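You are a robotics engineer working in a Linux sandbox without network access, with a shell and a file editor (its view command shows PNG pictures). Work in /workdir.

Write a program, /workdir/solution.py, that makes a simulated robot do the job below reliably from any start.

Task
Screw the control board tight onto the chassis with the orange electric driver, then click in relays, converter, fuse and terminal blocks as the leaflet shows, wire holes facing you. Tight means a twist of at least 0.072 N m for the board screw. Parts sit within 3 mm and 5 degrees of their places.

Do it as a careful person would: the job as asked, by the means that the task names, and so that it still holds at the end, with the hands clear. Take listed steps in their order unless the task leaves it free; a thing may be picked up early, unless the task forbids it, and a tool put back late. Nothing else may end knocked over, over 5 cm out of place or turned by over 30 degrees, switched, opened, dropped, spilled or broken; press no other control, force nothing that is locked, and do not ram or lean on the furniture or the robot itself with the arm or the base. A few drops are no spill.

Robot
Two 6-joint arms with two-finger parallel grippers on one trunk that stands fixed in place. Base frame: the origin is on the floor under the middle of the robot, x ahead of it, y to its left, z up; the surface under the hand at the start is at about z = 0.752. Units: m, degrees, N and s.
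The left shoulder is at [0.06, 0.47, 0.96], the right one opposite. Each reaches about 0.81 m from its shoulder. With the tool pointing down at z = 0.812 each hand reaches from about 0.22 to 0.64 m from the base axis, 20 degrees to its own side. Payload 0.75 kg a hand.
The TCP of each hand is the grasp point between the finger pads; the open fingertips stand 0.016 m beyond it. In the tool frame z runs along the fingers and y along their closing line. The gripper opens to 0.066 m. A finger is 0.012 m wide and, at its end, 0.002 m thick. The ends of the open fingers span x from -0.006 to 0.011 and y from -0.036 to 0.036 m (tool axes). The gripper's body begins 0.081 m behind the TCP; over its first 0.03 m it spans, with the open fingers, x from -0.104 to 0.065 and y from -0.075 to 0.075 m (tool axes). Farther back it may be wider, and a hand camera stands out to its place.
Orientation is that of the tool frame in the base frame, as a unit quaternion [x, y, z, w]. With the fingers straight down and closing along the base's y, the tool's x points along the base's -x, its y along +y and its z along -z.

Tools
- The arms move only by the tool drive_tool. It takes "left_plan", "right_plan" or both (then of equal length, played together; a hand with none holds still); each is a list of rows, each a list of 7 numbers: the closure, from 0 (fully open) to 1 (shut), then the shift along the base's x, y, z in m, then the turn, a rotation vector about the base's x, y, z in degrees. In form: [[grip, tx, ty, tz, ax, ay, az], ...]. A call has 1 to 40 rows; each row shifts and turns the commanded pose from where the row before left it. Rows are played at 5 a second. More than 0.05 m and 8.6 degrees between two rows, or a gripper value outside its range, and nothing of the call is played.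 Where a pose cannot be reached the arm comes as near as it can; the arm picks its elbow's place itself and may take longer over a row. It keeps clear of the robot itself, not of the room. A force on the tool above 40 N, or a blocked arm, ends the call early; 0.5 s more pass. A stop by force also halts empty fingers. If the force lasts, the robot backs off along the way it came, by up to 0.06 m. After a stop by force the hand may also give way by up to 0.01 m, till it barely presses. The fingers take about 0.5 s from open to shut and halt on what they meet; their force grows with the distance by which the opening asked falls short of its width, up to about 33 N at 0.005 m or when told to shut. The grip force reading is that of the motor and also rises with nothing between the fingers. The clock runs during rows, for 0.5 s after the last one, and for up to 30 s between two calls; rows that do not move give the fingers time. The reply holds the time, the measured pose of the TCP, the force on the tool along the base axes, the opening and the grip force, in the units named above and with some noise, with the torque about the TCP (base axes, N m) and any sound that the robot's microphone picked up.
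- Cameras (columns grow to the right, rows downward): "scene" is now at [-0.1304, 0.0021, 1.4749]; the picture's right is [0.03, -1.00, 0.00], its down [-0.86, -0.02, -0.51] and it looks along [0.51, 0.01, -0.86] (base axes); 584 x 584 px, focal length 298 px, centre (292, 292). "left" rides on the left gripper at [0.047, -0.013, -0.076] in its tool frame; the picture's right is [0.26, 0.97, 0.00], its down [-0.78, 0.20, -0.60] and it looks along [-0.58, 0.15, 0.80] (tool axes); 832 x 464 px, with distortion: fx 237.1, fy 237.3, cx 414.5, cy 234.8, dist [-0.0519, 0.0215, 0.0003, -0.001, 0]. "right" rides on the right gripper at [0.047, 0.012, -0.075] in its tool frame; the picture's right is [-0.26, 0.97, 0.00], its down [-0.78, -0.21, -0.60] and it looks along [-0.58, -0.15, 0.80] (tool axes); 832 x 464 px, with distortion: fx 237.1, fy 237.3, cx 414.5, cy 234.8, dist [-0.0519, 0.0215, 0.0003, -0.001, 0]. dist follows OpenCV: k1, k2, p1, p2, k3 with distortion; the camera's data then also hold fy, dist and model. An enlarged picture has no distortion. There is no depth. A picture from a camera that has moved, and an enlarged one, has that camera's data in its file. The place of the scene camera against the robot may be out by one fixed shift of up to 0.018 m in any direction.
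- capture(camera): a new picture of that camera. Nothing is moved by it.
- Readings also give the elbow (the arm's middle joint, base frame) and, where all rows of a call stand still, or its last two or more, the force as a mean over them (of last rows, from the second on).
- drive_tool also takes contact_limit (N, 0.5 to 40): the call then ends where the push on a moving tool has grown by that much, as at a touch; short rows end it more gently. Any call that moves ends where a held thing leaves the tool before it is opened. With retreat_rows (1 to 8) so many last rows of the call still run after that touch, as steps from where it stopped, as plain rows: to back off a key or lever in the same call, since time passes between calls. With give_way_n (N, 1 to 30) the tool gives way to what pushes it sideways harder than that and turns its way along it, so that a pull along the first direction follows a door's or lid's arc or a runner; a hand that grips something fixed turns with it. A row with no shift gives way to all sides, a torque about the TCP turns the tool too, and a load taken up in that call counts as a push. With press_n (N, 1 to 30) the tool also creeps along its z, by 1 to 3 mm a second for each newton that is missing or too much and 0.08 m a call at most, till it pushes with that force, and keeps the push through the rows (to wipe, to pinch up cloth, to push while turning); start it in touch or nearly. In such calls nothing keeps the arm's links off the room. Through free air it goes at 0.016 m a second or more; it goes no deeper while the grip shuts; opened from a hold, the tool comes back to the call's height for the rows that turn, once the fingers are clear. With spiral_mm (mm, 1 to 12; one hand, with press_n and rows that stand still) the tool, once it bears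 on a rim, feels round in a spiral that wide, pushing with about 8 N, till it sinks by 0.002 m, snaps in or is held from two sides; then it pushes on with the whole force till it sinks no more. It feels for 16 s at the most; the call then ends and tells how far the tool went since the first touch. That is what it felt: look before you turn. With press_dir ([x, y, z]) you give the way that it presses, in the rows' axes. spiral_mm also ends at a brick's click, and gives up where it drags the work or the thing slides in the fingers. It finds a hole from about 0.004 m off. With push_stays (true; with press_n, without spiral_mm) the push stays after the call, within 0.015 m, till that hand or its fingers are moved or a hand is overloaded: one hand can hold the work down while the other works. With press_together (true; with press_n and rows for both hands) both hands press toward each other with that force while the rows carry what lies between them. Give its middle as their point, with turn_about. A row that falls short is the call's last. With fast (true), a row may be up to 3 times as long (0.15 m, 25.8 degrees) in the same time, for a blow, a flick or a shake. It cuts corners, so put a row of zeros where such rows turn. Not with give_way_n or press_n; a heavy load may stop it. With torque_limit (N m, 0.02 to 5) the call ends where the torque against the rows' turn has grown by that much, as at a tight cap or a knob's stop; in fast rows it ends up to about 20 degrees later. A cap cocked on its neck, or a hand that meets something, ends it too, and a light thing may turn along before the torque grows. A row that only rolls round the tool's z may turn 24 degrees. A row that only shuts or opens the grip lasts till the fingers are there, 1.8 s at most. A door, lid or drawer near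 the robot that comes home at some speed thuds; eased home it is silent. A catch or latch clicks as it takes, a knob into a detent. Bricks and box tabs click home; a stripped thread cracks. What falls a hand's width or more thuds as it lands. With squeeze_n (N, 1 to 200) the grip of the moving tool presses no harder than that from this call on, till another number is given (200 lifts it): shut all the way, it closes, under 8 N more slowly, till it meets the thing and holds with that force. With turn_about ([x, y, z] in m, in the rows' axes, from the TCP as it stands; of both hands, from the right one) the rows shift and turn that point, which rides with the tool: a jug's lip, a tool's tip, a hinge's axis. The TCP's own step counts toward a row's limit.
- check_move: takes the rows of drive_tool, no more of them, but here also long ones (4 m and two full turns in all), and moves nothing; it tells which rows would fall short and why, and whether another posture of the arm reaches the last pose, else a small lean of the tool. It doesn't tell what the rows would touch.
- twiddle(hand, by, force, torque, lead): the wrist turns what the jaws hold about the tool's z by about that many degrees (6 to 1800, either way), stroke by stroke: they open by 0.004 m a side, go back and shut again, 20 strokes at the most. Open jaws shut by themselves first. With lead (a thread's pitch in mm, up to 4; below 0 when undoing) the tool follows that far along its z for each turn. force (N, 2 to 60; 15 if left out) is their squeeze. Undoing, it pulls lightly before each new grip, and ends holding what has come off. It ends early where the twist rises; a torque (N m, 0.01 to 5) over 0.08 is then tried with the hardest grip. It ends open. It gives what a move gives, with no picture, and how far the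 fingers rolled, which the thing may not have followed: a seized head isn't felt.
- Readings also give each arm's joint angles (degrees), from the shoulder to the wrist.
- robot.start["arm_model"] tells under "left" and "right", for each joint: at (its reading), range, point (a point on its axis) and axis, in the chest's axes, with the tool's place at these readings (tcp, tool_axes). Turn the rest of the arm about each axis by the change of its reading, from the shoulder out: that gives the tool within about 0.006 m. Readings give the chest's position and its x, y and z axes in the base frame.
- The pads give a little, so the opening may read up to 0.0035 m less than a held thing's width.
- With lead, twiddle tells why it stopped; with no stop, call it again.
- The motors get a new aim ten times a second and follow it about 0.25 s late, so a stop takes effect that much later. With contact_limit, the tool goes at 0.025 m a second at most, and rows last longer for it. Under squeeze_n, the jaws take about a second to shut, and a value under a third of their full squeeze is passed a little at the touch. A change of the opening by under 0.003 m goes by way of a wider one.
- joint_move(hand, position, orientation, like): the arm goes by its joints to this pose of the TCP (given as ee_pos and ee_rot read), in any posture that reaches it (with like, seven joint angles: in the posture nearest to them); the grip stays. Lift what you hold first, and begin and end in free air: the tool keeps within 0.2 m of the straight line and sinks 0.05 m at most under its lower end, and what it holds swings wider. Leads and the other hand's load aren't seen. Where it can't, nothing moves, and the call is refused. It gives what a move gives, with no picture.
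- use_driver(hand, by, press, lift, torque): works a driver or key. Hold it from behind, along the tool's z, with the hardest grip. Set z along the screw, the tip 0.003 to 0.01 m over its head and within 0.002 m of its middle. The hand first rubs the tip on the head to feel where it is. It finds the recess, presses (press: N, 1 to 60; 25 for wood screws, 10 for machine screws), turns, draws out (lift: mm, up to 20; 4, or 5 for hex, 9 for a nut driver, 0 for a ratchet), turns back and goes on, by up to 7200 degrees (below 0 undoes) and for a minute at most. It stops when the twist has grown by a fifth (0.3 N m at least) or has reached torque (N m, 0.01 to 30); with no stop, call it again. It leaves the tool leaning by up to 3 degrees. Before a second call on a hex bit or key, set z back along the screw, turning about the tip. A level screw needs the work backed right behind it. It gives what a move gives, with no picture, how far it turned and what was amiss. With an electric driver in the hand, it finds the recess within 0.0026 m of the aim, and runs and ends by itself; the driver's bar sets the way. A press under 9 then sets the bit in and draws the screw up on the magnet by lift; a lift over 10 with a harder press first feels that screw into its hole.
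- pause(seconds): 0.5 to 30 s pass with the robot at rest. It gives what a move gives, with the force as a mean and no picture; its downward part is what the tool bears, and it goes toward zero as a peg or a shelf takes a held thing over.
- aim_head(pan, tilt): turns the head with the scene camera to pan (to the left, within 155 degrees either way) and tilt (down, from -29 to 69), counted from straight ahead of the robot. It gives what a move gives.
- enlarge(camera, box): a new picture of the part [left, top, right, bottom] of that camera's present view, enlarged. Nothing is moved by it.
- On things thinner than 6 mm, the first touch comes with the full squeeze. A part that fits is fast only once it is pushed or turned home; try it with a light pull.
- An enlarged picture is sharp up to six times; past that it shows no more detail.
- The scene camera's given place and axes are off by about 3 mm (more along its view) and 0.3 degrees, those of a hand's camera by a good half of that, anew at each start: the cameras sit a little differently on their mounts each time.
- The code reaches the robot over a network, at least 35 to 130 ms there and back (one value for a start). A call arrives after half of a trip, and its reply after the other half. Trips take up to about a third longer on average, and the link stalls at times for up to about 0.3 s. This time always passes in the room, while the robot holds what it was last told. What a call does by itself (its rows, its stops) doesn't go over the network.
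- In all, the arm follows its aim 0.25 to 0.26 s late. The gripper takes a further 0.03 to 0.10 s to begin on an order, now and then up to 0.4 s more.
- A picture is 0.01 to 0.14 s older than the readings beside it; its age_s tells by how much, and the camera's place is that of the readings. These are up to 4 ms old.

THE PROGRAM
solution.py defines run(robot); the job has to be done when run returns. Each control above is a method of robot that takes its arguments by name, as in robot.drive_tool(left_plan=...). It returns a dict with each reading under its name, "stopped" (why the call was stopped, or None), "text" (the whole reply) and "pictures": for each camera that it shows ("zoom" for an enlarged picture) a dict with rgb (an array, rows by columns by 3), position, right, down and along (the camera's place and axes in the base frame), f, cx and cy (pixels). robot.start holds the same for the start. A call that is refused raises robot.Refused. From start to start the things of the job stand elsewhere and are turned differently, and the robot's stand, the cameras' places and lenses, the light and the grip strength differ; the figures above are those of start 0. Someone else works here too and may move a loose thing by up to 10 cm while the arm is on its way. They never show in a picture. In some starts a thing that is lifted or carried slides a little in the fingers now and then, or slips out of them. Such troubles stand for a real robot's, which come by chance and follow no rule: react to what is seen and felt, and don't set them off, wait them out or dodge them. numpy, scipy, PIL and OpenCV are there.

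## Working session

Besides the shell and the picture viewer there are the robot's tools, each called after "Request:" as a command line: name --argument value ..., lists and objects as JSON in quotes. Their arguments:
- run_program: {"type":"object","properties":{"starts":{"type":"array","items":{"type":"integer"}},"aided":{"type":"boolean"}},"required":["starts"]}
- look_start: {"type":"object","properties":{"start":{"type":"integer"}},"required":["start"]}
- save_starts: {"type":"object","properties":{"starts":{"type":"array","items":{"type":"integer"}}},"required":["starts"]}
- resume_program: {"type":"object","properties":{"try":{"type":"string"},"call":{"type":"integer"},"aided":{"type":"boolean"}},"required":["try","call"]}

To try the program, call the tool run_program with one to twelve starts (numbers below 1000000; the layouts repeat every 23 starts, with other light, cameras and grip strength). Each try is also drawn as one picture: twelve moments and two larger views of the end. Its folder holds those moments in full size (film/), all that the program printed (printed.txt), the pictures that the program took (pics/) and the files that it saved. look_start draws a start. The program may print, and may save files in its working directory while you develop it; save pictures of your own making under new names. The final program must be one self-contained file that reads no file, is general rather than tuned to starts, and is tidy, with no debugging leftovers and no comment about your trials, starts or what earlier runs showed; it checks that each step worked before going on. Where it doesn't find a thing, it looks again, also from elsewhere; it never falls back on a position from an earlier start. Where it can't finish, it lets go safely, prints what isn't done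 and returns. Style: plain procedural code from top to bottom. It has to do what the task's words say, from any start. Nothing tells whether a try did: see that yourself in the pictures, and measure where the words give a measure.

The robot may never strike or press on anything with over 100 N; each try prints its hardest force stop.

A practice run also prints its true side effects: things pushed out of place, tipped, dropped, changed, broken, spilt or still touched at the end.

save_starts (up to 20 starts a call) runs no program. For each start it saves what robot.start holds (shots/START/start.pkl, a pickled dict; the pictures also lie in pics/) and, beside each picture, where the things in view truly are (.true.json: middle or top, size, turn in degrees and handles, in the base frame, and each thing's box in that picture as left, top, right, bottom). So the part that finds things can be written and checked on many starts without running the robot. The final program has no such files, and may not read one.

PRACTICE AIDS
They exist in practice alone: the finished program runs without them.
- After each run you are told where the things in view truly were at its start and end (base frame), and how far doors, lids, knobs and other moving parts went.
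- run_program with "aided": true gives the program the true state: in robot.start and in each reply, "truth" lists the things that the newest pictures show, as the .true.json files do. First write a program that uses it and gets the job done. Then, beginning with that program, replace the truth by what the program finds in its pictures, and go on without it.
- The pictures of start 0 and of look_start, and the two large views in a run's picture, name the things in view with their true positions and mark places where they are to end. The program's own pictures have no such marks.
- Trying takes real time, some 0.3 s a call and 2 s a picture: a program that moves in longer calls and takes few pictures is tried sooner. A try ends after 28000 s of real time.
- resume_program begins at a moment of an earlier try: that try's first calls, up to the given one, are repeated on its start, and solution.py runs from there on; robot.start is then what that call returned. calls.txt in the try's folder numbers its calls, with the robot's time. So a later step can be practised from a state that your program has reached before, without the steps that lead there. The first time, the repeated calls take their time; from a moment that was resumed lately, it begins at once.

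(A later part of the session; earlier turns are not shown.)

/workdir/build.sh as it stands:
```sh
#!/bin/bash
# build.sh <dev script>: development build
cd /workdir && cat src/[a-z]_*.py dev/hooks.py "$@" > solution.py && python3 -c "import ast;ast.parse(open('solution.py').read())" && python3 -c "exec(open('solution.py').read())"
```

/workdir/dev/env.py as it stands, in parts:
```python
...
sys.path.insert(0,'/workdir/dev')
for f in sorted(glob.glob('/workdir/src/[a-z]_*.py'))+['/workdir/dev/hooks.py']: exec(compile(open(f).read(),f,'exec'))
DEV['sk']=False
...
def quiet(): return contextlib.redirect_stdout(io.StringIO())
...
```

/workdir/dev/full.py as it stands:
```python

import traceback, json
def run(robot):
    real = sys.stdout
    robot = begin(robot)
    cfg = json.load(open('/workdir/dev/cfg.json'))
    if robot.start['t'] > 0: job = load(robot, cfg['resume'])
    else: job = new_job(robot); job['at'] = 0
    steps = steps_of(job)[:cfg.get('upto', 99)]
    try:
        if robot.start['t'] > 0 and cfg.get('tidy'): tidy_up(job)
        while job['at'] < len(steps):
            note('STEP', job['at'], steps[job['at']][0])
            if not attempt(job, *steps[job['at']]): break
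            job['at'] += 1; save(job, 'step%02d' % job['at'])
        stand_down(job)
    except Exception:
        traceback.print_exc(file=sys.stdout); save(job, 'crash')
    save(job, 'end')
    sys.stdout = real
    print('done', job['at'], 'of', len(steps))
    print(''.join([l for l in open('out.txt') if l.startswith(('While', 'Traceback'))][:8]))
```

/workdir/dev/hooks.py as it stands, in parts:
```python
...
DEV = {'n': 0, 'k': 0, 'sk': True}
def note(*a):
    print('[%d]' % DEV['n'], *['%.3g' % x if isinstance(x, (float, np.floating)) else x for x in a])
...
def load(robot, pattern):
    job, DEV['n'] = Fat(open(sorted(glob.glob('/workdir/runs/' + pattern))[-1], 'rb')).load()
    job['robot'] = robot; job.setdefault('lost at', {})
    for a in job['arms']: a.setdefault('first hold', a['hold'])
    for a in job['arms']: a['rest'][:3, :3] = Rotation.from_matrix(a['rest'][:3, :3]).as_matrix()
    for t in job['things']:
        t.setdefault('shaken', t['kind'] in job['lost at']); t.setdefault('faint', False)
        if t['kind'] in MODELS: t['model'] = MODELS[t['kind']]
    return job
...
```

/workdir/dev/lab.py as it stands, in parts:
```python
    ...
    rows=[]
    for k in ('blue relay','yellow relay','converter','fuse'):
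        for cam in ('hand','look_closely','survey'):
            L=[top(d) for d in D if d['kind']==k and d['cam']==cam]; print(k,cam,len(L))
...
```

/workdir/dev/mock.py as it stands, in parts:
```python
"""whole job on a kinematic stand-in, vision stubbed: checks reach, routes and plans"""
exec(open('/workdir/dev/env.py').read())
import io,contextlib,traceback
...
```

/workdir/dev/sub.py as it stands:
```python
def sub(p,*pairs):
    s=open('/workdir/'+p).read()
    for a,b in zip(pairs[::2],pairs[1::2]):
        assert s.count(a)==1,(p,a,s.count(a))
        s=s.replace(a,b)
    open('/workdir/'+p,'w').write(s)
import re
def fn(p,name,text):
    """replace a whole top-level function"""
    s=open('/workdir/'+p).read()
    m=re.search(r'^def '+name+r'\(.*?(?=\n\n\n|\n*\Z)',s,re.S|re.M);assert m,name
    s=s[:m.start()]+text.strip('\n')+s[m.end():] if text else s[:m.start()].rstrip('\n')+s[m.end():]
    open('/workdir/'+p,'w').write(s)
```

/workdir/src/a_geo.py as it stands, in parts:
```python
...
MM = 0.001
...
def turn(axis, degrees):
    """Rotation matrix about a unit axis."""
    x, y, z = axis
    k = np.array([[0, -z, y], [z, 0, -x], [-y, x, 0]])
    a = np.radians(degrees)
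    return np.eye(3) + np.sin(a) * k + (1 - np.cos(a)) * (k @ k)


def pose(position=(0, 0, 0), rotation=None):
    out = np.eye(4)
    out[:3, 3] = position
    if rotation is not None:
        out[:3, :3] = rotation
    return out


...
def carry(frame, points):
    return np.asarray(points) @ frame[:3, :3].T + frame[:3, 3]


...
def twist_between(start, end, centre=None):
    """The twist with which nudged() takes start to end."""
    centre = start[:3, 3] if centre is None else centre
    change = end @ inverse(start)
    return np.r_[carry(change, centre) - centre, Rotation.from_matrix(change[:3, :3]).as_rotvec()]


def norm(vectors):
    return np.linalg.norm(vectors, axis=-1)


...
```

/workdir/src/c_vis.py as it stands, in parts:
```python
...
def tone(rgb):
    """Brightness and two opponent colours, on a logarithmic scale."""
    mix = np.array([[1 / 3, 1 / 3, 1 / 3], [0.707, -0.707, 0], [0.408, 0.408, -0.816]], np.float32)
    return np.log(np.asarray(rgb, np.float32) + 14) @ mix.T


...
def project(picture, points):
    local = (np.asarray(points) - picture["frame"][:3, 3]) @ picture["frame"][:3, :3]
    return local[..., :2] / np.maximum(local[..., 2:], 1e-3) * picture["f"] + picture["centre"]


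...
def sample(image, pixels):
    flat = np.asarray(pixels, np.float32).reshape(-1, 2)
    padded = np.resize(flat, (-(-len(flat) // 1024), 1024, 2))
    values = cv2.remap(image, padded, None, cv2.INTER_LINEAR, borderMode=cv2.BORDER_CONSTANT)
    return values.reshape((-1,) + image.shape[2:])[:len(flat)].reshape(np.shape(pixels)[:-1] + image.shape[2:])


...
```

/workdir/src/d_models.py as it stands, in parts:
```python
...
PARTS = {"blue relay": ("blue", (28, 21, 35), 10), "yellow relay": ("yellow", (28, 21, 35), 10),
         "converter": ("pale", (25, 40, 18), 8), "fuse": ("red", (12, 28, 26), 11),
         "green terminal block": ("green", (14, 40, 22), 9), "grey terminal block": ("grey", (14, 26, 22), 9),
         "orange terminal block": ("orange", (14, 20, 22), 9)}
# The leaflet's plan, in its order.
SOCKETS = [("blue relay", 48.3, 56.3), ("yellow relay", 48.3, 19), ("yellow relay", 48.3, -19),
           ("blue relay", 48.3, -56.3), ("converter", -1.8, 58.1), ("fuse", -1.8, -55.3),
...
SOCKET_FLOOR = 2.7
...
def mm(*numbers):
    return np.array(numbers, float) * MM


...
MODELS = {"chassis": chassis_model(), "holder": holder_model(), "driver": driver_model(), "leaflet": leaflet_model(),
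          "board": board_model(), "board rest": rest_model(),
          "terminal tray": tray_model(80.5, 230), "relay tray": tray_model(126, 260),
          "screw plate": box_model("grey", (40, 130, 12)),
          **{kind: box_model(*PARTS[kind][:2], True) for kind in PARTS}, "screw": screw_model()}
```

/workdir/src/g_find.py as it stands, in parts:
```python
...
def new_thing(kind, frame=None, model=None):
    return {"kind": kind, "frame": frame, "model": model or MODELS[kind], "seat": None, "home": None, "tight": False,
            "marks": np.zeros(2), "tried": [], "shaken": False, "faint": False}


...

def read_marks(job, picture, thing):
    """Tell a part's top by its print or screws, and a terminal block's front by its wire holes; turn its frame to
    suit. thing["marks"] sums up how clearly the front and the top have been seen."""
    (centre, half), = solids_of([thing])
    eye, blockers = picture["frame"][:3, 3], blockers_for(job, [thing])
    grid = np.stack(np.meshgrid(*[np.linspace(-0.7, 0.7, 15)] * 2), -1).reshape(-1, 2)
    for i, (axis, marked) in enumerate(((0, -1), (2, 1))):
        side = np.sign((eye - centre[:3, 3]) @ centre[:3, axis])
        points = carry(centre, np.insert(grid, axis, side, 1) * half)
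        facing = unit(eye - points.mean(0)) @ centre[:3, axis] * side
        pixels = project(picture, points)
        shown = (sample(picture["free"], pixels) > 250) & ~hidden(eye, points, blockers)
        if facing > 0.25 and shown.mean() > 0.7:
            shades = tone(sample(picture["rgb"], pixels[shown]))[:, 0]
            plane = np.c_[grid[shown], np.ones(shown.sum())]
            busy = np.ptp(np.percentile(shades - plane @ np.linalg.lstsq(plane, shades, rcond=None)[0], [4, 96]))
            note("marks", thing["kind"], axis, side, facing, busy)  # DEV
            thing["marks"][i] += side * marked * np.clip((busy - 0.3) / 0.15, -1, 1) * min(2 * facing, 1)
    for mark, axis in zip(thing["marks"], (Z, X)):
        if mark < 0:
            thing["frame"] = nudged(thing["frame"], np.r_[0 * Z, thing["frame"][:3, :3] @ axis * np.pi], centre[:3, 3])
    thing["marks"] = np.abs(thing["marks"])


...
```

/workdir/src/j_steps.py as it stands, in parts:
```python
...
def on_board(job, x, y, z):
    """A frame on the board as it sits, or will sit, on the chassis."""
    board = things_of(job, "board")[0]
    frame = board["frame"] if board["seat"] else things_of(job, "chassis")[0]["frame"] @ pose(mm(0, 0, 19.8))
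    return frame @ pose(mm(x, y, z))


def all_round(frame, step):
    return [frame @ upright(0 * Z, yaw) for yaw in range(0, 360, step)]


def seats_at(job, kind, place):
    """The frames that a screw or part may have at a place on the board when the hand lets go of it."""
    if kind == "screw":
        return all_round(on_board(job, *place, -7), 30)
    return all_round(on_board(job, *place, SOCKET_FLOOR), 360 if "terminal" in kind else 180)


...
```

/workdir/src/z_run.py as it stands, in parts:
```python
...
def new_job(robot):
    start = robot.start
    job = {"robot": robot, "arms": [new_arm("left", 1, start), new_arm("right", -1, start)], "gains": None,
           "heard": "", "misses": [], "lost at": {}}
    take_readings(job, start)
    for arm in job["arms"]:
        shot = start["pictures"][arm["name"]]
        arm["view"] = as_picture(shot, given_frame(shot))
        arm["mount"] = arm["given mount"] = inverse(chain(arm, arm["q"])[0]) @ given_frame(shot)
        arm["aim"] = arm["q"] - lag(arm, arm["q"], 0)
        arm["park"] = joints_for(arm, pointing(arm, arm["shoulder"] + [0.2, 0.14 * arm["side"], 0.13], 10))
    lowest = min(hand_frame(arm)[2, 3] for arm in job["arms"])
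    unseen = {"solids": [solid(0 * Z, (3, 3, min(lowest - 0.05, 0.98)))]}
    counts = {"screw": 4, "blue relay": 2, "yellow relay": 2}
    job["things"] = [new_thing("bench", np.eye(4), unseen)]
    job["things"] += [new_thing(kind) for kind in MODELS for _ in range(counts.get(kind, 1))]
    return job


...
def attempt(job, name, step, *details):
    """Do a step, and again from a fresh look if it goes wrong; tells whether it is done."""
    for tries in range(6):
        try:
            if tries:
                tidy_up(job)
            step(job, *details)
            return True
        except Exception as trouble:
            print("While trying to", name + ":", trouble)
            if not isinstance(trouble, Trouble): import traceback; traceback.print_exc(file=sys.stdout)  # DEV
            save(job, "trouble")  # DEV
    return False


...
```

View /workdir/view/a.jpg

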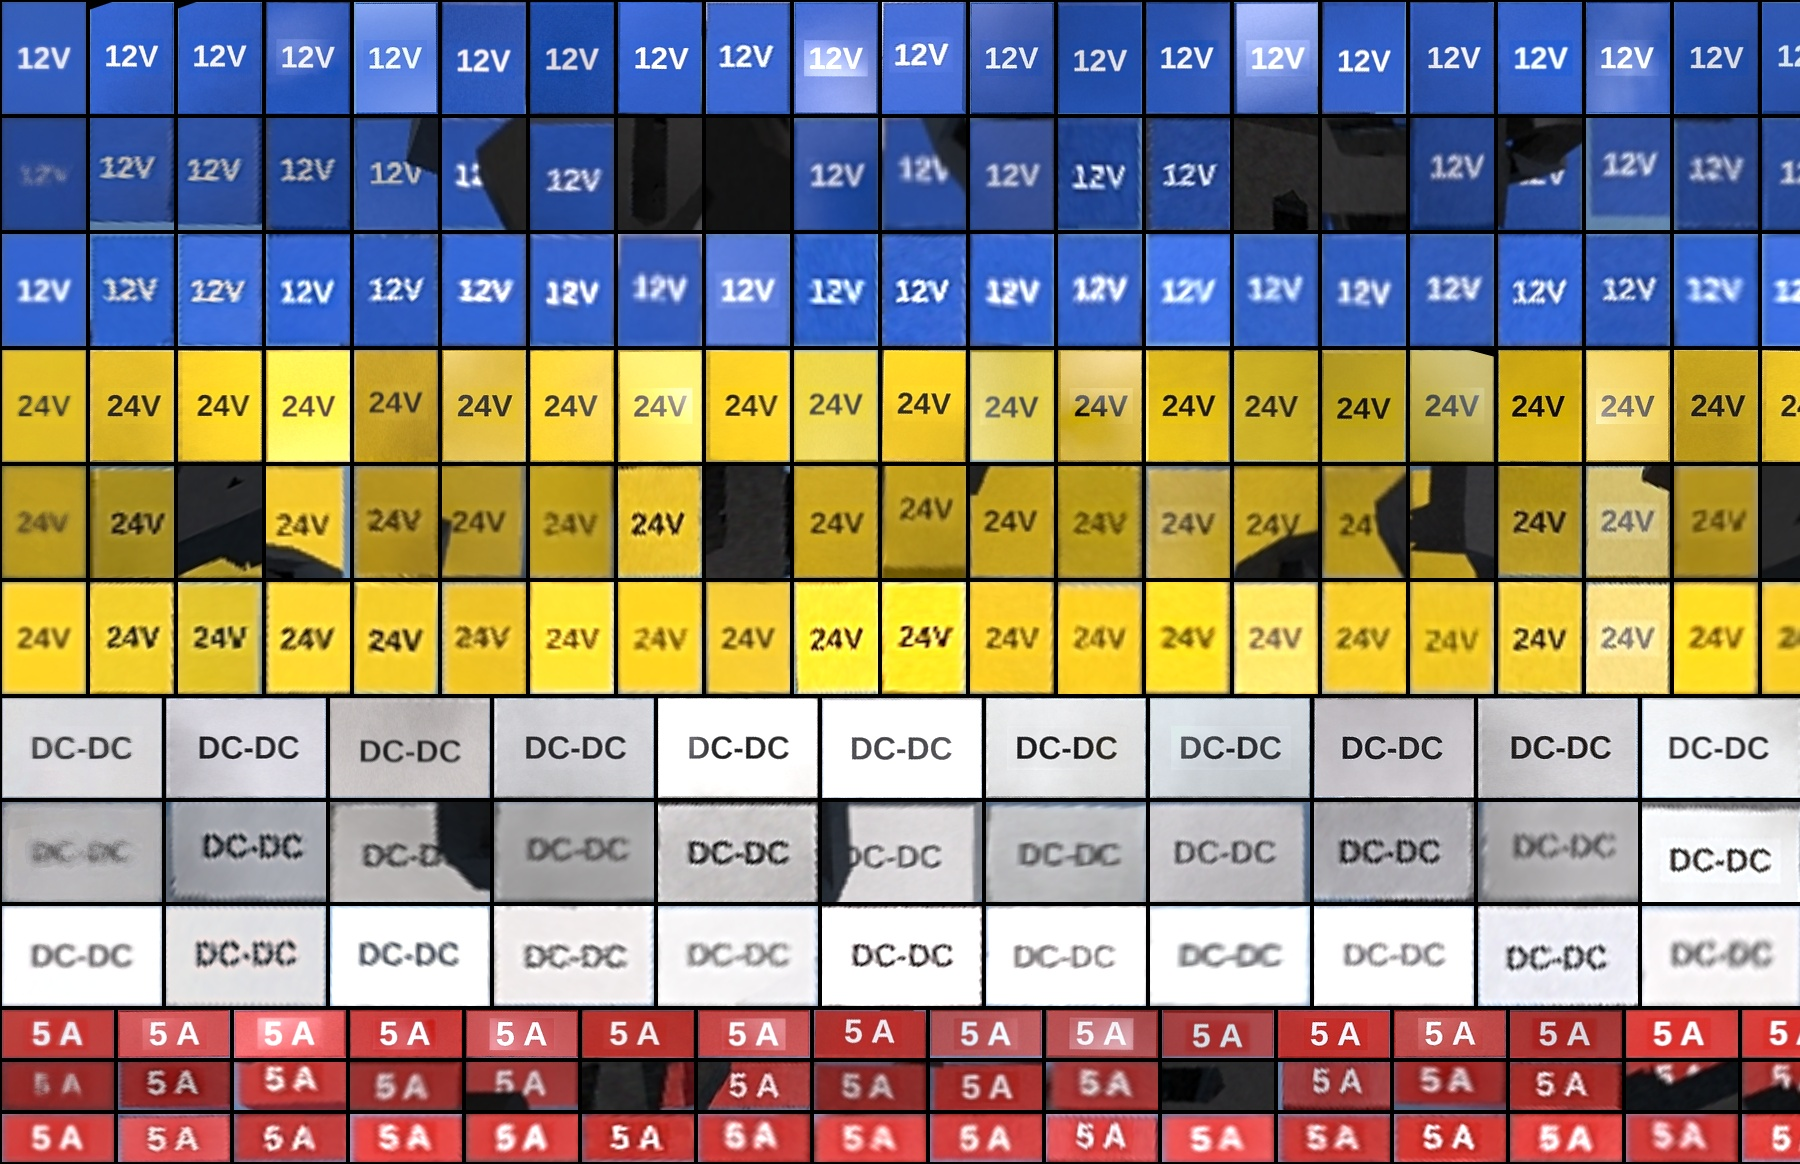

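```bash
cd /workdir && cat > dev/lab2.py <<'EOF'
import sys;sys.argv=sys.argv[:1]
exec(open('/workdir/dev/lab.py').read())
print(cv2.__version__)
LETTERING = {"blue relay": ("12V", 13.2, 1), "yellow relay": ("24V", 13.2, -1), "converter": ("DC-DC", 25, -1), "fuse": ("5 A", 12.5, 1)}
def tmpl(text,w,h=5.7,th=9,font=0):
    ink=cv2.putText(np.zeros((120,400),np.uint8),text,(20,90),font,2.5,255,th)
    x,y,a,b=cv2.boundingRect(ink)
    return cv2.resize(np.float32(ink[y:y+b,x:x+a]),(round(w*4),round(h*4)),interpolation=cv2.INTER_AREA)
def score(d,blur,**k):
    text,w,s=LETTERING[d['kind']]
    T=s*cv2.GaussianBlur(np.pad(tmpl(text,w,**k),4),(0,0),blur)
    r,c=np.indices(np.add(T.shape,20))
    pts=carry(d['true'],np.stack([r.mean()-r,c.mean()-c,0*r+d['size'][2]*4000],-1)*MM/4)
    im=tone(sample(d['pic']['rgb'],project(d['pic'],pts)))[...,0]
    im=cv2.GaussianBlur(im,(0,0),blur*.5)
    return [cv2.matchTemplate(im,t,cv2.TM_CCOEFF_NORMED).max() for t in (T,T[::-1,::-1])]
cv2.imwrite('view/a.jpg',cv2.resize(np.hstack([np.pad(tmpl(t,w),4) for t,w,_ in LETTERING.values()]),None,fx=4,fy=4))
for blur,th in ((1,9),(1.5,9),(1,6),(0.7,9)):
  print(blur,th)
  for k in LETTERING:
    for cam in ('hand','look_closely','survey'):
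        S=np.array([score(d,blur,th=th) for d in D if d['kind']==k and d['cam']==cam]);ok=S.max(1)>.6;df=(S[:,0]-S[:,1])[ok]
        print(' ',k,cam,len(S),ok.sum(),'best',np.percentile(S.max(1),[0,10,50]),'diff',np.percentile(df,[0,10,50]),'wrong',(df<0).sum())
EOF
python3 dev/lab2.py
```

```text
4.12.0
1 9
  blue relay hand 85 85 best [0.7  0.77 0.84] diff [0.29 0.38 0.42] wrong 0
  blue relay look_closely 85 56 best [0.03 0.18 0.8 ] diff [0.19 0.28 0.37] wrong 0
  blue relay survey 64 64 best [0.75 0.78 0.81] diff [0.22 0.26 0.34] wrong 0
  yellow relay hand 66 66 best [0.61 0.74 0.79] diff [0.24 0.36 0.41] wrong 0
  yellow relay look_closely 66 52 best [0.15 0.35 0.8 ] diff [0.34 0.36 0.4 ] wrong 0
  yellow relay survey 64 64 best [0.74 0.77 0.82] diff [0.29 0.34 0.38] wrong 0[ WARN:0@0.456] global loadsave.cpp:1063 imwrite_ Unsupported depth image for selected encoder is fallbacked to CV_8U.
Traceback (most recent call last):
  File "/workdir/dev/lab2.py", line 23, in <module>
    print(' ',k,cam,len(S),ok.sum(),'best',np.percentile(S.max(1),[0,10,50]),'diff',np.percentile(df,[0,10,50]),'wrong',(df<0).sum())
                                                                                    ~~~~~~~~~~~~~^^^^^^^^^^^^^^
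IndexError: index -1 is out of bounds for axis 0 with size 0
```

View /workdir/view/a.jpg

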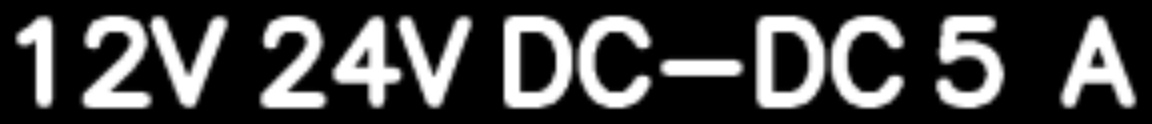

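```bash
cd /workdir && cat > dev/lab2.py <<'EOF'
import sys;sys.argv=sys.argv[:1]
exec(open('/workdir/dev/lab.py').read())
def tmpl(text,w,h=5.7,th=9,font=0):
    ink=cv2.putText(np.zeros((120,400),np.uint8),text,(20,90),font,2.5,255,th)
    x,y,a,b=cv2.boundingRect(ink)
    return cv2.resize(np.float32(ink[y:y+b,x:x+a]),(round(w*4),round(h*4)),interpolation=cv2.INTER_AREA)
def score(d,text,w,h,s,blur=1,th=9):
    T=s*cv2.GaussianBlur(np.pad(tmpl(text,w,h,th),2),(0,0),blur)
    r,c=np.indices((48,int(d['size'][1]*3400)))
    pts=carry(d['true'],np.stack([r.mean()-r,c.mean()-c,0*r+d['size'][2]*4000],-1)*MM/4)
    im=tone(sample(d['pic']['rgb'],project(d['pic'],pts)))[...,0]
    return [cv2.matchTemplate(im,t,cv2.TM_CCOEFF_NORMED).max() for t in (T,T[::-1,::-1])]
for k,*a in (("blue relay","12V",13.2,5.7,1),("yellow relay","24V",13.2,5.7,-1),("converter","DC",11.2,5.7,-1),("converter","DC",11.2,5.7,-1,1,12),("fuse","5 A",12.5,6.2,1),("fuse","5A",12.5,6.2,1),("fuse","5 A",12.5,6,1,1,12),("fuse","5A",12.5,6,1,1,12),("blue relay","12V",13.2,6,1,1,12),("yellow relay","24V",13.2,6,-1,1,12),("converter","DC",11.2,6,-1,1,12)):
    for cam in ('hand','look_closely','survey'):
        S=np.array([score(d,*a) for d in D if d['kind']==k and d['cam']==cam]);ok=S.max(1)>.6;df=(S[:,0]-S[:,1])[ok]
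        print(' ',a,cam,len(S),ok.sum(),'best',np.percentile(S.max(1),[0,10,50]),'diff',np.percentile(df,[0,10,50]) if len(df) else 0,'wrong',(df<0).sum())
EOF
python3 dev/lab2.py
```

```text
  ['12V', 13.2, 5.7, 1] hand 85 85 best [0.7  0.76 0.81] diff [0.35 0.44 0.47] wrong 0
  ['12V', 13.2, 5.7, 1] look_closely 85 53 best [0.04 0.2  0.77] diff [0.24 0.33 0.43] wrong 0
  ['12V', 13.2, 5.7, 1] survey 64 64 best [0.72 0.74 0.78] diff [0.26 0.32 0.4 ] wrong 0
  ['24V', 13.2, 5.7, -1] hand 66 65 best [0.6  0.69 0.74] diff [0.33 0.39 0.44] wrong 0
  ['24V', 13.2, 5.7, -1] look_closely 66 52 best [0.17 0.32 0.78] diff [0.32 0.39 0.44] wrong 0
  ['24V', 13.2, 5.7, -1] survey 64 64 best [0.7  0.74 0.79] diff [0.33 0.38 0.42] wrong 0
  ['DC', 11.2, 5.7, -1] hand 31 31 best [0.87 0.88 0.89] diff [0.1  0.12 0.15] wrong 0
  ['DC', 11.2, 5.7, -1] look_closely 31 31 best [0.83 0.84 0.88] diff [0.11 0.12 0.15] wrong 0
  ['DC', 11.2, 5.7, -1] survey 32 32 best [0.82 0.84 0.87] diff [0.1  0.12 0.14] wrong 0
  ['DC', 11.2, 5.7, -1, 1, 12] hand 31 31 best [0.84 0.85 0.86] diff [0.1  0.12 0.14] wrong 0
  ['DC', 11.2, 5.7, -1, 1, 12] look_closely 31 31 best [0.83 0.84 0.89] diff [0.11 0.12 0.15] wrong 0
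  ['DC', 11.2, 5.7, -1, 1, 12] survey 32 32 best [0.81 0.84 0.89] diff [0.1  0.12 0.14] wrong 0
  ['5 A', 12.5, 6.2, 1] hand 38 38 best [0.72 0.75 0.79] diff [0.3  0.34 0.37] wrong 0
  ['5 A', 12.5, 6.2, 1] look_closely 38 29 best [0.15 0.29 0.78] diff [0.2  0.28 0.34] wrong 0
  ['5 A', 12.5, 6.2, 1] survey 32 32 best [0.73 0.76 0.79] diff [0.23 0.28 0.33] wrong 0
  ['5A', 12.5, 6.2, 1] hand 38 5 best [0.5  0.54 0.57] diff [0.31 0.32 0.35] wrong 0
  ['5A', 12.5, 6.2, 1] look_closely 38 4 best [0.21 0.24 0.57] diff [0.31 0.31 0.33] wrong 0
  ['5A', 12.5, 6.2, 1] survey 32 2 best [0.52 0.54 0.56] diff [0.33 0.33 0.33] wrong 0
  ['5 A', 12.5, 6, 1, 1, 12] hand 38 38 best [0.74 0.77 0.82] diff [0.32 0.36 0.39] wrong 0
  ['5 A', 12.5, 6, 1, 1, 12] look_closely 38 30 best [0.16 0.33 0.81] diff [0.16 0.29 0.35] wrong 0
  ['5 A', 12.5, 6, 1, 1, 12] survey 32 32 best [0.76 0.79 0.82] diff [0.24 0.27 0.35] wrong 0
  ['5A', 12.5, 6, 1, 1, 12] hand 38 2 best [0.46 0.49 0.53] diff [0.24 0.24 0.27] wrong 0
  ['5A', 12.5, 6, 1, 1, 12] look_closely 38 0 best [0.23 0.26 0.54] diff 0 wrong 0
  ['5A', 12.5, 6, 1, 1, 12] survey 32 0 best [0.5  0.51 0.53] diff 0 wrong 0
  ['12V', 13.2, 6, 1, 1, 12] hand 85 85 best [0.67 0.74 0.79] diff [0.3  0.4  0.45] wrong 0
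  ['12V', 13.2, 6, 1, 1, 12] look_closely 85 53 best [0.05 0.19 0.78] diff [0.22 0.31 0.43] wrong 0
  ['12V', 13.2, 6, 1, 1, 12] survey 64 64 best [0.73 0.77 0.8 ] diff [0.26 0.32 0.39] wrong 0
  ['24V', 13.2, 6, -1, 1, 12] hand 66 65 best [0.56 0.64 0.7 ] diff [0.31 0.35 0.4 ] wrong 0
  ['24V', 13.2, 6, -1, 1, 12] look_closely 66 51 best [0.16 0.33 0.75] diff [0.32 0.36 0.41] wrong 0
  ['24V', 13.2, 6, -1, 1, 12] survey 64 64 best [0.68 0.7  0.76] diff [0.3  0.35 0.39] wrong 0
  ['DC', 11.2, 6, -1, 1, 12] hand 31 31 best [0.84 0.85 0.86] diff [0.11 0.13 0.14] wrong 0
  ['DC', 11.2, 6, -1, 1, 12] look_closely 31 31 best [0.76 0.85 0.88] diff [0.11 0.12 0.15] wrong 0
  ['DC', 11.2, 6, -1, 1, 12] survey 32 32 best [0.82 0.84 0.88] diff [0.11 0.12 0.14] wrong 0
```

```bash
cd /workdir && sed -n 60,120p dev/mock.py; cp -r src /tmp/src_034; python3 - <<'EOF'
import sys; sys.path.insert(0,'dev')
from sub import *
sub('src/d_models.py','''# The leaflet's plan, in its order.
''','''# The print on the parts' tops: its letters, their width, and whether they are lighter (1) or darker (-1) than the part.
PRINTS = {"blue relay": ("12V", 13.2, 1), "yellow relay": ("24V", 13.2, -1), "converter": ("DC", 11.2, -1),
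          "fuse": ("5 A", 12.5, 1)}
# The leaflet's plan, in its order.
''')
sub('src/g_find.py','''def read_marks(job, picture, thing):
    """Tell a part's top by its print or screws, and a terminal block's front by its wire holes; turn its frame to
    suit. thing["marks"] sums up how clearly the front and the top have been seen."""
''','''def read_print(picture, kind, face):
    """How clearly the print on a part's top, which lies at this frame, reads from the front (1) or from behind (-1)."""
    text, width, shade = PRINTS[kind]
    ink = cv2.putText(np.zeros((120, 400), np.uint8), text, (20, 90), cv2.FONT_HERSHEY_SIMPLEX, 2.5, 255, 9)
    left, top, wide, high = cv2.boundingRect(ink)
    ink = cv2.resize(ink[top:top + high, left:left + wide], (round(4 * width), 23), interpolation=cv2.INTER_AREA)
    ink = cv2.GaussianBlur(np.pad(np.float32(ink) * shade, 2), (0, 0), 1)
    reach = 0.425 * PARTS[kind][1][1]
    points = [[mm(x, y, 0) for y in np.arange(reach, -reach, -0.25)] for x in np.arange(6, -6, -0.25)]
    shades = tone(sample(picture["rgb"], project(picture, carry(face, points))))[..., 0]
    front, behind = (cv2.matchTemplate(shades, each, cv2.TM_CCOEFF_NORMED).max() for each in (ink, ink[::-1, ::-1]))
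    note("print", kind, front, behind)  # DEV
    return np.clip((front - behind) / 0.15, -1, 1) if max(front, behind) > 0.55 else 0.0


def read_marks(job, picture, thing):
    """Tell a part's top by its print or screws, and its front by that print or by its wire holes; turn its frame to
    suit. thing["marks"] sums up how clearly the front and the top have been seen."""
''','''        if facing > 0.25 and shown.mean() > 0.7:
''','''        if facing > 0.25 and shown.mean() > 0.7 and (axis == 2 or thing["kind"] not in PRINTS):
''','''            thing["marks"][i] += side * marked * np.clip((busy - 0.3) / 0.15, -1, 1) * min(2 * facing, 1)
''','''            thing["marks"][i] += side * marked * np.clip((busy - 0.3) / 0.15, -1, 1) * min(2 * facing, 1)
            if thing["kind"] in PRINTS:
                face = centre @ pose(Z * half[2] * side, turn(X, 90 - 90 * side))
                thing["marks"][0] += read_print(picture, thing["kind"], face)
''')
sub('src/j_steps.py','''    """The frames that a screw or part may have at a place on the board when the hand lets go of it."""
''','''    """The frames that a screw or part may have at a place on the board when the hand lets go of it. A part faces the
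    robot; one without wire holes may also face away, once that has failed several times."""
''','''    return all_round(on_board(job, *place, SOCKET_FLOOR), 360 if "terminal" in kind else 180)
''','''    return all_round(on_board(job, *place, SOCKET_FLOOR), 180 if kind in PRINTS and job["failures"] > 2 else 360)
''')
sub('src/z_run.py','''"heard": "", "misses": [], "lost at": {}}''','''"heard": "", "misses": [], "lost at": {}, "failures": 0}''',
'''    for tries in range(6):
        try:
            if tries:
''','''    for failures in range(6):
        job["failures"] = failures
        try:
            if failures:
''')
sub('dev/hooks.py',"job['robot'] = robot; job.setdefault('lost at', {})","job['robot'] = robot; job.setdefault('lost at', {}); job.setdefault('failures', 0)")
EOF
cat > dev/lab3.py <<'EOF'
import sys;sys.argv=sys.argv[:1]
exec(open('/workdir/dev/lab.py').read())
rng=np.random.default_rng(0);R={}
for d in D:
    m=MODELS[d['kind']]['middle'];f=d['true']@pose(m)@pose(rotation=turn(X,180*rng.integers(2))@turn(Z,180*rng.integers(2)))@pose(-m)
    t=new_thing(d['kind'],f);blockers_for=lambda *a:d['blockers']
    with quiet(): read_marks(None,d['pic'],t)
    e=np.degrees(norm(twist_between(d['true'],t['frame'])[3:]))
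    R.setdefault((d['kind'],d['cam']),[]).append((t['marks'][0]>.3,t['marks'][0]>0 and e>5))
for k,v in R.items(): print(k,len(v),np.sum(v,0))
EOF
python3 dev/lab3.py
```

```text
def hand_picture(*a,**k): return None
def fit(p,m,f,*a,**k): return {'frame':f,'share':1,'hits':99,'shown':99}
search=fit
def measure_load(job,arm,*a,**k): return load_frame(arm)
def see_seated(job,thing,seat,sigma): thing['frame']=seat;return np.zeros(6)
def save(*a): pass
measure_tip=forget=hole_is_empty=save
_close=close_on
def close_on(job,arm,thing,grip,width): arm['width']=width;_close(job,arm,thing,grip,width)
_watch=watch
def watch(job,arm,*a):
    w=_watch(job,arm,*a)
    if w is None: print('While: no watcher',arm['load']['kind'])
    return w
if __name__=='__main__':
  for s in map(int,sys.argv[1:]):
    job=make(s);o=io.StringIO();t0=time.time();steps=steps_of(job)[3:]
    with contextlib.redirect_stdout(o):
        try:
            for st in steps:
                note('STEP',st[0],time.time()-t0)
                try: st[1](job,*st[2:])
                except Trouble as e: print('While',st[0],e);tidy_up(job)
            stand_down(job)
        except Exception: print('While crash',traceback.format_exc()[-500:].replace('\n','|'))
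    L=o.getvalue().split('\n');open('/tmp/mock_%d.txt'%s,'w').write(o.getvalue())
    costs=[(float(l.split('cost ')[1].split()[0]),l.split('plan ')[1].split(' [')[0]) for l in L if '] plan ' in l]
    print(s,things_of(job,'chassis')[0]['frame'][:2,3],'cpu %.0f sim %.0f'%(time.time()-t0,job['robot'].rows*.2+job['robot'].calls*.65),'stops',sum('] plan ' in l and 'stop None' not in l for l in L),'over',sum('meeting' in l for l in L),[c for c in costs if c[0]>6],*[l[5:] for l in L if l.startswith('While')],sep=' | ',flush=True)
('blue relay', 'hand') 85 [85  0]
('blue relay', 'look_closely') 85 [54  0]
('yellow relay', 'hand') 66 [66  2]
('yellow relay', 'look_closely') 66 [46  0]
('converter', 'hand') 31 [31  0]
('converter', 'look_closely') 31 [30  0]
('fuse', 'hand') 38 [38  0]
('fuse', 'look_closely') 38 [28  0]
('blue relay', 'survey') 64 [64  0]
('yellow relay', 'survey') 64 [64  0]
('converter', 'survey') 32 [32  0]
('fuse', 'survey') 32 [32  0]
```

```bash
cd /workdir && cat >> dev/lab3.py <<'EOF'
for d in D:
    t=new_thing(d['kind'],d['true']);blockers_for=lambda *a:d['blockers']
    o=io.StringIO()
    with contextlib.redirect_stdout(o): read_marks(None,d['pic'],t)
    if norm(twist_between(d['true'],t['frame'])[3:])>.1: print(d['run'],d['n'],d['cam'],o.getvalue(),t['marks'])
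EOF
python3 dev/lab3.py | tail -12
```

```text
('fuse', 'hand') 38 [38  0]
('fuse', 'look_closely') 38 [28  0]
('blue relay', 'survey') 64 [64  0]
('yellow relay', 'survey') 64 [64  0]
('converter', 'survey') 32 [32  0]
('fuse', 'survey') 32 [32  0]
030_start80 565 hand [0] marks yellow relay 2 1 0.772 0.276
[0] print yellow relay 0.778 0.259
 [1.   0.16]
031_start111 423 hand [0] marks yellow relay 2 1 0.848 0.27
[0] print yellow relay 0.777 0.281
 [1.  0.2]
```

```bash
cd /workdir && python3 - <<'EOF'
import sys; sys.path.insert(0,'dev')
from sub import *
sub('src/g_find.py','''                face = centre @ pose(Z * half[2] * side, turn(X, 90 - 90 * side))
                thing["marks"][0] += read_print(picture, thing["kind"], face)
''','''                reading = read_print(picture, thing["kind"], centre @ pose(Z * half[2] * side, turn(X, 90 - 90 * side)))
                thing["marks"] += reading, side * abs(reading)
''')
EOF
python3 dev/lab3.py | tail -13
sed -e "s#/workdir/src/#/tmp/src_034/#" dev/env.py > /tmp/env_old.py; sed -e "s#/workdir/dev/env.py#/tmp/env_old.py#; s#/tmp/mock_#/tmp/mockold_#" dev/mock.py > /tmp/mock_old.py
(OMP_NUM_THREADS=1 timeout 3000 python3 /tmp/mock_old.py $(seq 0 22) > /tmp/m_old.txt 2>&1 &); OMP_NUM_THREADS=1 timeout 3000 python3 dev/mock.py $(seq 0 22) > /tmp/m_new.txt 2>&1; cat /tmp/m_old.txt; echo; cat /tmp/m_new.txt
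```

```text
('blue relay', 'hand') 85 [85  0]
('blue relay', 'look_closely') 85 [54  0]
('yellow relay', 'hand') 66 [66  0]
('yellow relay', 'look_closely') 66 [46  0]
('converter', 'hand') 31 [31  0]
('converter', 'look_closely') 31 [30  0]
('fuse', 'hand') 38 [38  0]
('fuse', 'look_closely') 38 [28  0]
('blue relay', 'survey') 64 [64  0]
('yellow relay', 'survey') 64 [64  0]
('converter', 'survey') 32 [32  0]
('fuse', 'survey') 32 [32  0]
Still running in the background as job /tmp/bash_jobs.1000/e13c222bc1ae (pid 13223).
```

```bash
cat /tmp/m_old.txt | cut -c1-220; echo; cat /tmp/m_new.txt | cut -c1-220
```

```text
0 | [ 0.43 -0.05] | cpu 23 sim 546 | stops | 1 | over | 0 | []
1 | [0.53 0.  ] | cpu 33 sim 658 | stops | 3 | over | 2 | [(11.2, 'blue relay')] | : no watcher yellow relay | : no watcher blue relay
2 | [0.43 0.1 ] | cpu 25 sim 614 | stops | 1 | over | 2 | []
3 | [0.48 0.  ] | cpu 22 sim 509 | stops | 0 | over | 0 | []
4 | [ 0.43 -0.05] | cpu 25 sim 565 | stops | 1 | over | 0 | [(14.2, 'blue relay')]
5 | [0.48 0.  ] | cpu 27 sim 588 | stops | 3 | over | 0 | []
6 | [ 0.53 -0.05] | cpu 29 sim 608 | stops | 3 | over | 0 | [(6.19, 'board')] | : no watcher yellow relay
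7 | [0.43 0.05] | cpu 32 sim 620 | stops | 1 | over | 2 | []
8 | [ 0.43 -0.05] | cpu 30 sim 570 | stops | 2 | over | 0 | [(9.31, 'blue relay')]
9 | [0.48 0.1 ] | cpu 29 sim 553 | stops | 1 | over | 2 | []
10 | [0.48 0.  ] | cpu 26 sim 599 | stops | 1 | over | 2 | []
11 | [0.48 0.1 ] | cpu 52 sim 644 | stops | 3 | over | 2 | [(11.7, 'orange terminal block')]
12 | [ 0.43 -0.15] | cpu 26 sim 576 | stops | 1 | over | 0 | [(6.08, 'blue relay')]
13 | [0.43 0.1 ] | cpu 32 sim 588 | stops | 0 | over | 2 | []
14 | [ 0.43 -0.05] | cpu 28 sim 540 | stops | 1 | over | 0 | [] | : no watcher yellow relay
15 | [0.48 0.  ] | cpu 50 sim 572 | stops | 3 | over | 0 | []
16 | [0.48 0.  ] | cpu 46 sim 578 | stops | 2 | over | 0 | []
17 | [0.48 0.05] | cpu 48 sim 650 | stops | 2 | over | 2 | [(9.02, 'grey terminal block')]
18 | [0.43 0.  ] | cpu 33 sim 567 | stops | 2 | over | 0 | []
19 | [0.48 0.1 ] | cpu 26 sim 570 | stops | 0 | over | 2 | []
20 | [0.48 0.  ] | cpu 20 sim 517 | stops | 1 | over | 0 | []
21 | [ 0.43 -0.15] | cpu 27 sim 585 | stops | 2 | over | 0 | [(9.46, 'blue relay')]
22 | [0.48 0.  ] | cpu 31 sim 645 | stops | 3 | over | 2 | [(11.4, 'blue relay'), (9.15, 'green terminal block')]

0 | [ 0.43 -0.05] | cpu 24 sim 545 | stops | 1 | over | 0 | []
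1 | [0.53 0.  ] | cpu 36 sim 702 | stops | 5 | over | 2 | [(11.2, 'blue relay')] | : no watcher yellow relay | : no watcher blue relay
2 | [0.43 0.1 ] | cpu 25 sim 625 | stops | 1 | over | 2 | []
3 | [0.48 0.  ] | cpu 25 sim 568 | stops | 2 | over | 0 | []
4 | [ 0.43 -0.05] | cpu 28 sim 623 | stops | 3 | over | 0 | [(14.2, 'blue relay')]
5 | [0.48 0.  ] | cpu 29 sim 595 | stops | 3 | over | 0 | []
6 | [ 0.53 -0.05] | cpu 30 sim 611 | stops | 3 | over | 0 | [(6.19, 'board')] | : no watcher yellow relay
7 | [0.43 0.05] | cpu 32 sim 611 | stops | 1 | over | 2 | []
8 | [ 0.43 -0.05] | cpu 32 sim 610 | stops | 3 | over | 0 | [(9.31, 'blue relay')]
9 | [0.48 0.1 ] | cpu 30 sim 586 | stops | 1 | over | 2 | []
10 | [0.48 0.  ] | cpu 26 sim 603 | stops | 1 | over | 2 | []
11 | [0.48 0.1 ] | cpu 56 sim 672 | stops | 4 | over | 2 | [(11.7, 'orange terminal block')]
12 | [ 0.43 -0.15] | cpu 28 sim 592 | stops | 2 | over | 0 | [] | : no watcher yellow relay
13 | [0.43 0.1 ] | cpu 35 sim 582 | stops | 0 | over | 2 | []
14 | [ 0.43 -0.05] | cpu 40 sim 603 | stops | 2 | over | 0 | [] | : no watcher yellow relay
15 | [0.48 0.  ] | cpu 42 sim 607 | stops | 4 | over | 0 | []
16 | [0.48 0.  ] | cpu 45 sim 623 | stops | 3 | over | 0 | []
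17 | [0.48 0.05] | cpu 49 sim 691 | stops | 3 | over | 2 | [(9.02, 'grey terminal block')]
18 | [0.43 0.  ] | cpu 31 sim 570 | stops | 2 | over | 0 | []
19 | [0.48 0.1 ] | cpu 28 sim 613 | stops | 1 | over | 2 | [] | : no watcher converter
20 | [0.48 0.  ] | cpu 21 sim 540 | stops | 1 | over | 0 | []
21 | [ 0.43 -0.15] | cpu 27 sim 589 | stops | 2 | over | 0 | [(9.46, 'blue relay')]
22 | [0.48 0.  ] | cpu 35 sim 701 | stops | 5 | over | 2 | [(11.4, 'blue relay'), (9.15, 'green terminal block')] | : no watcher yellow relay
```

```bash
cd /workdir && ./build.sh dev/full.py && df -h /workdir | tail -1
```

```text
/dev/vda        252G   16G   66G  19% /
```

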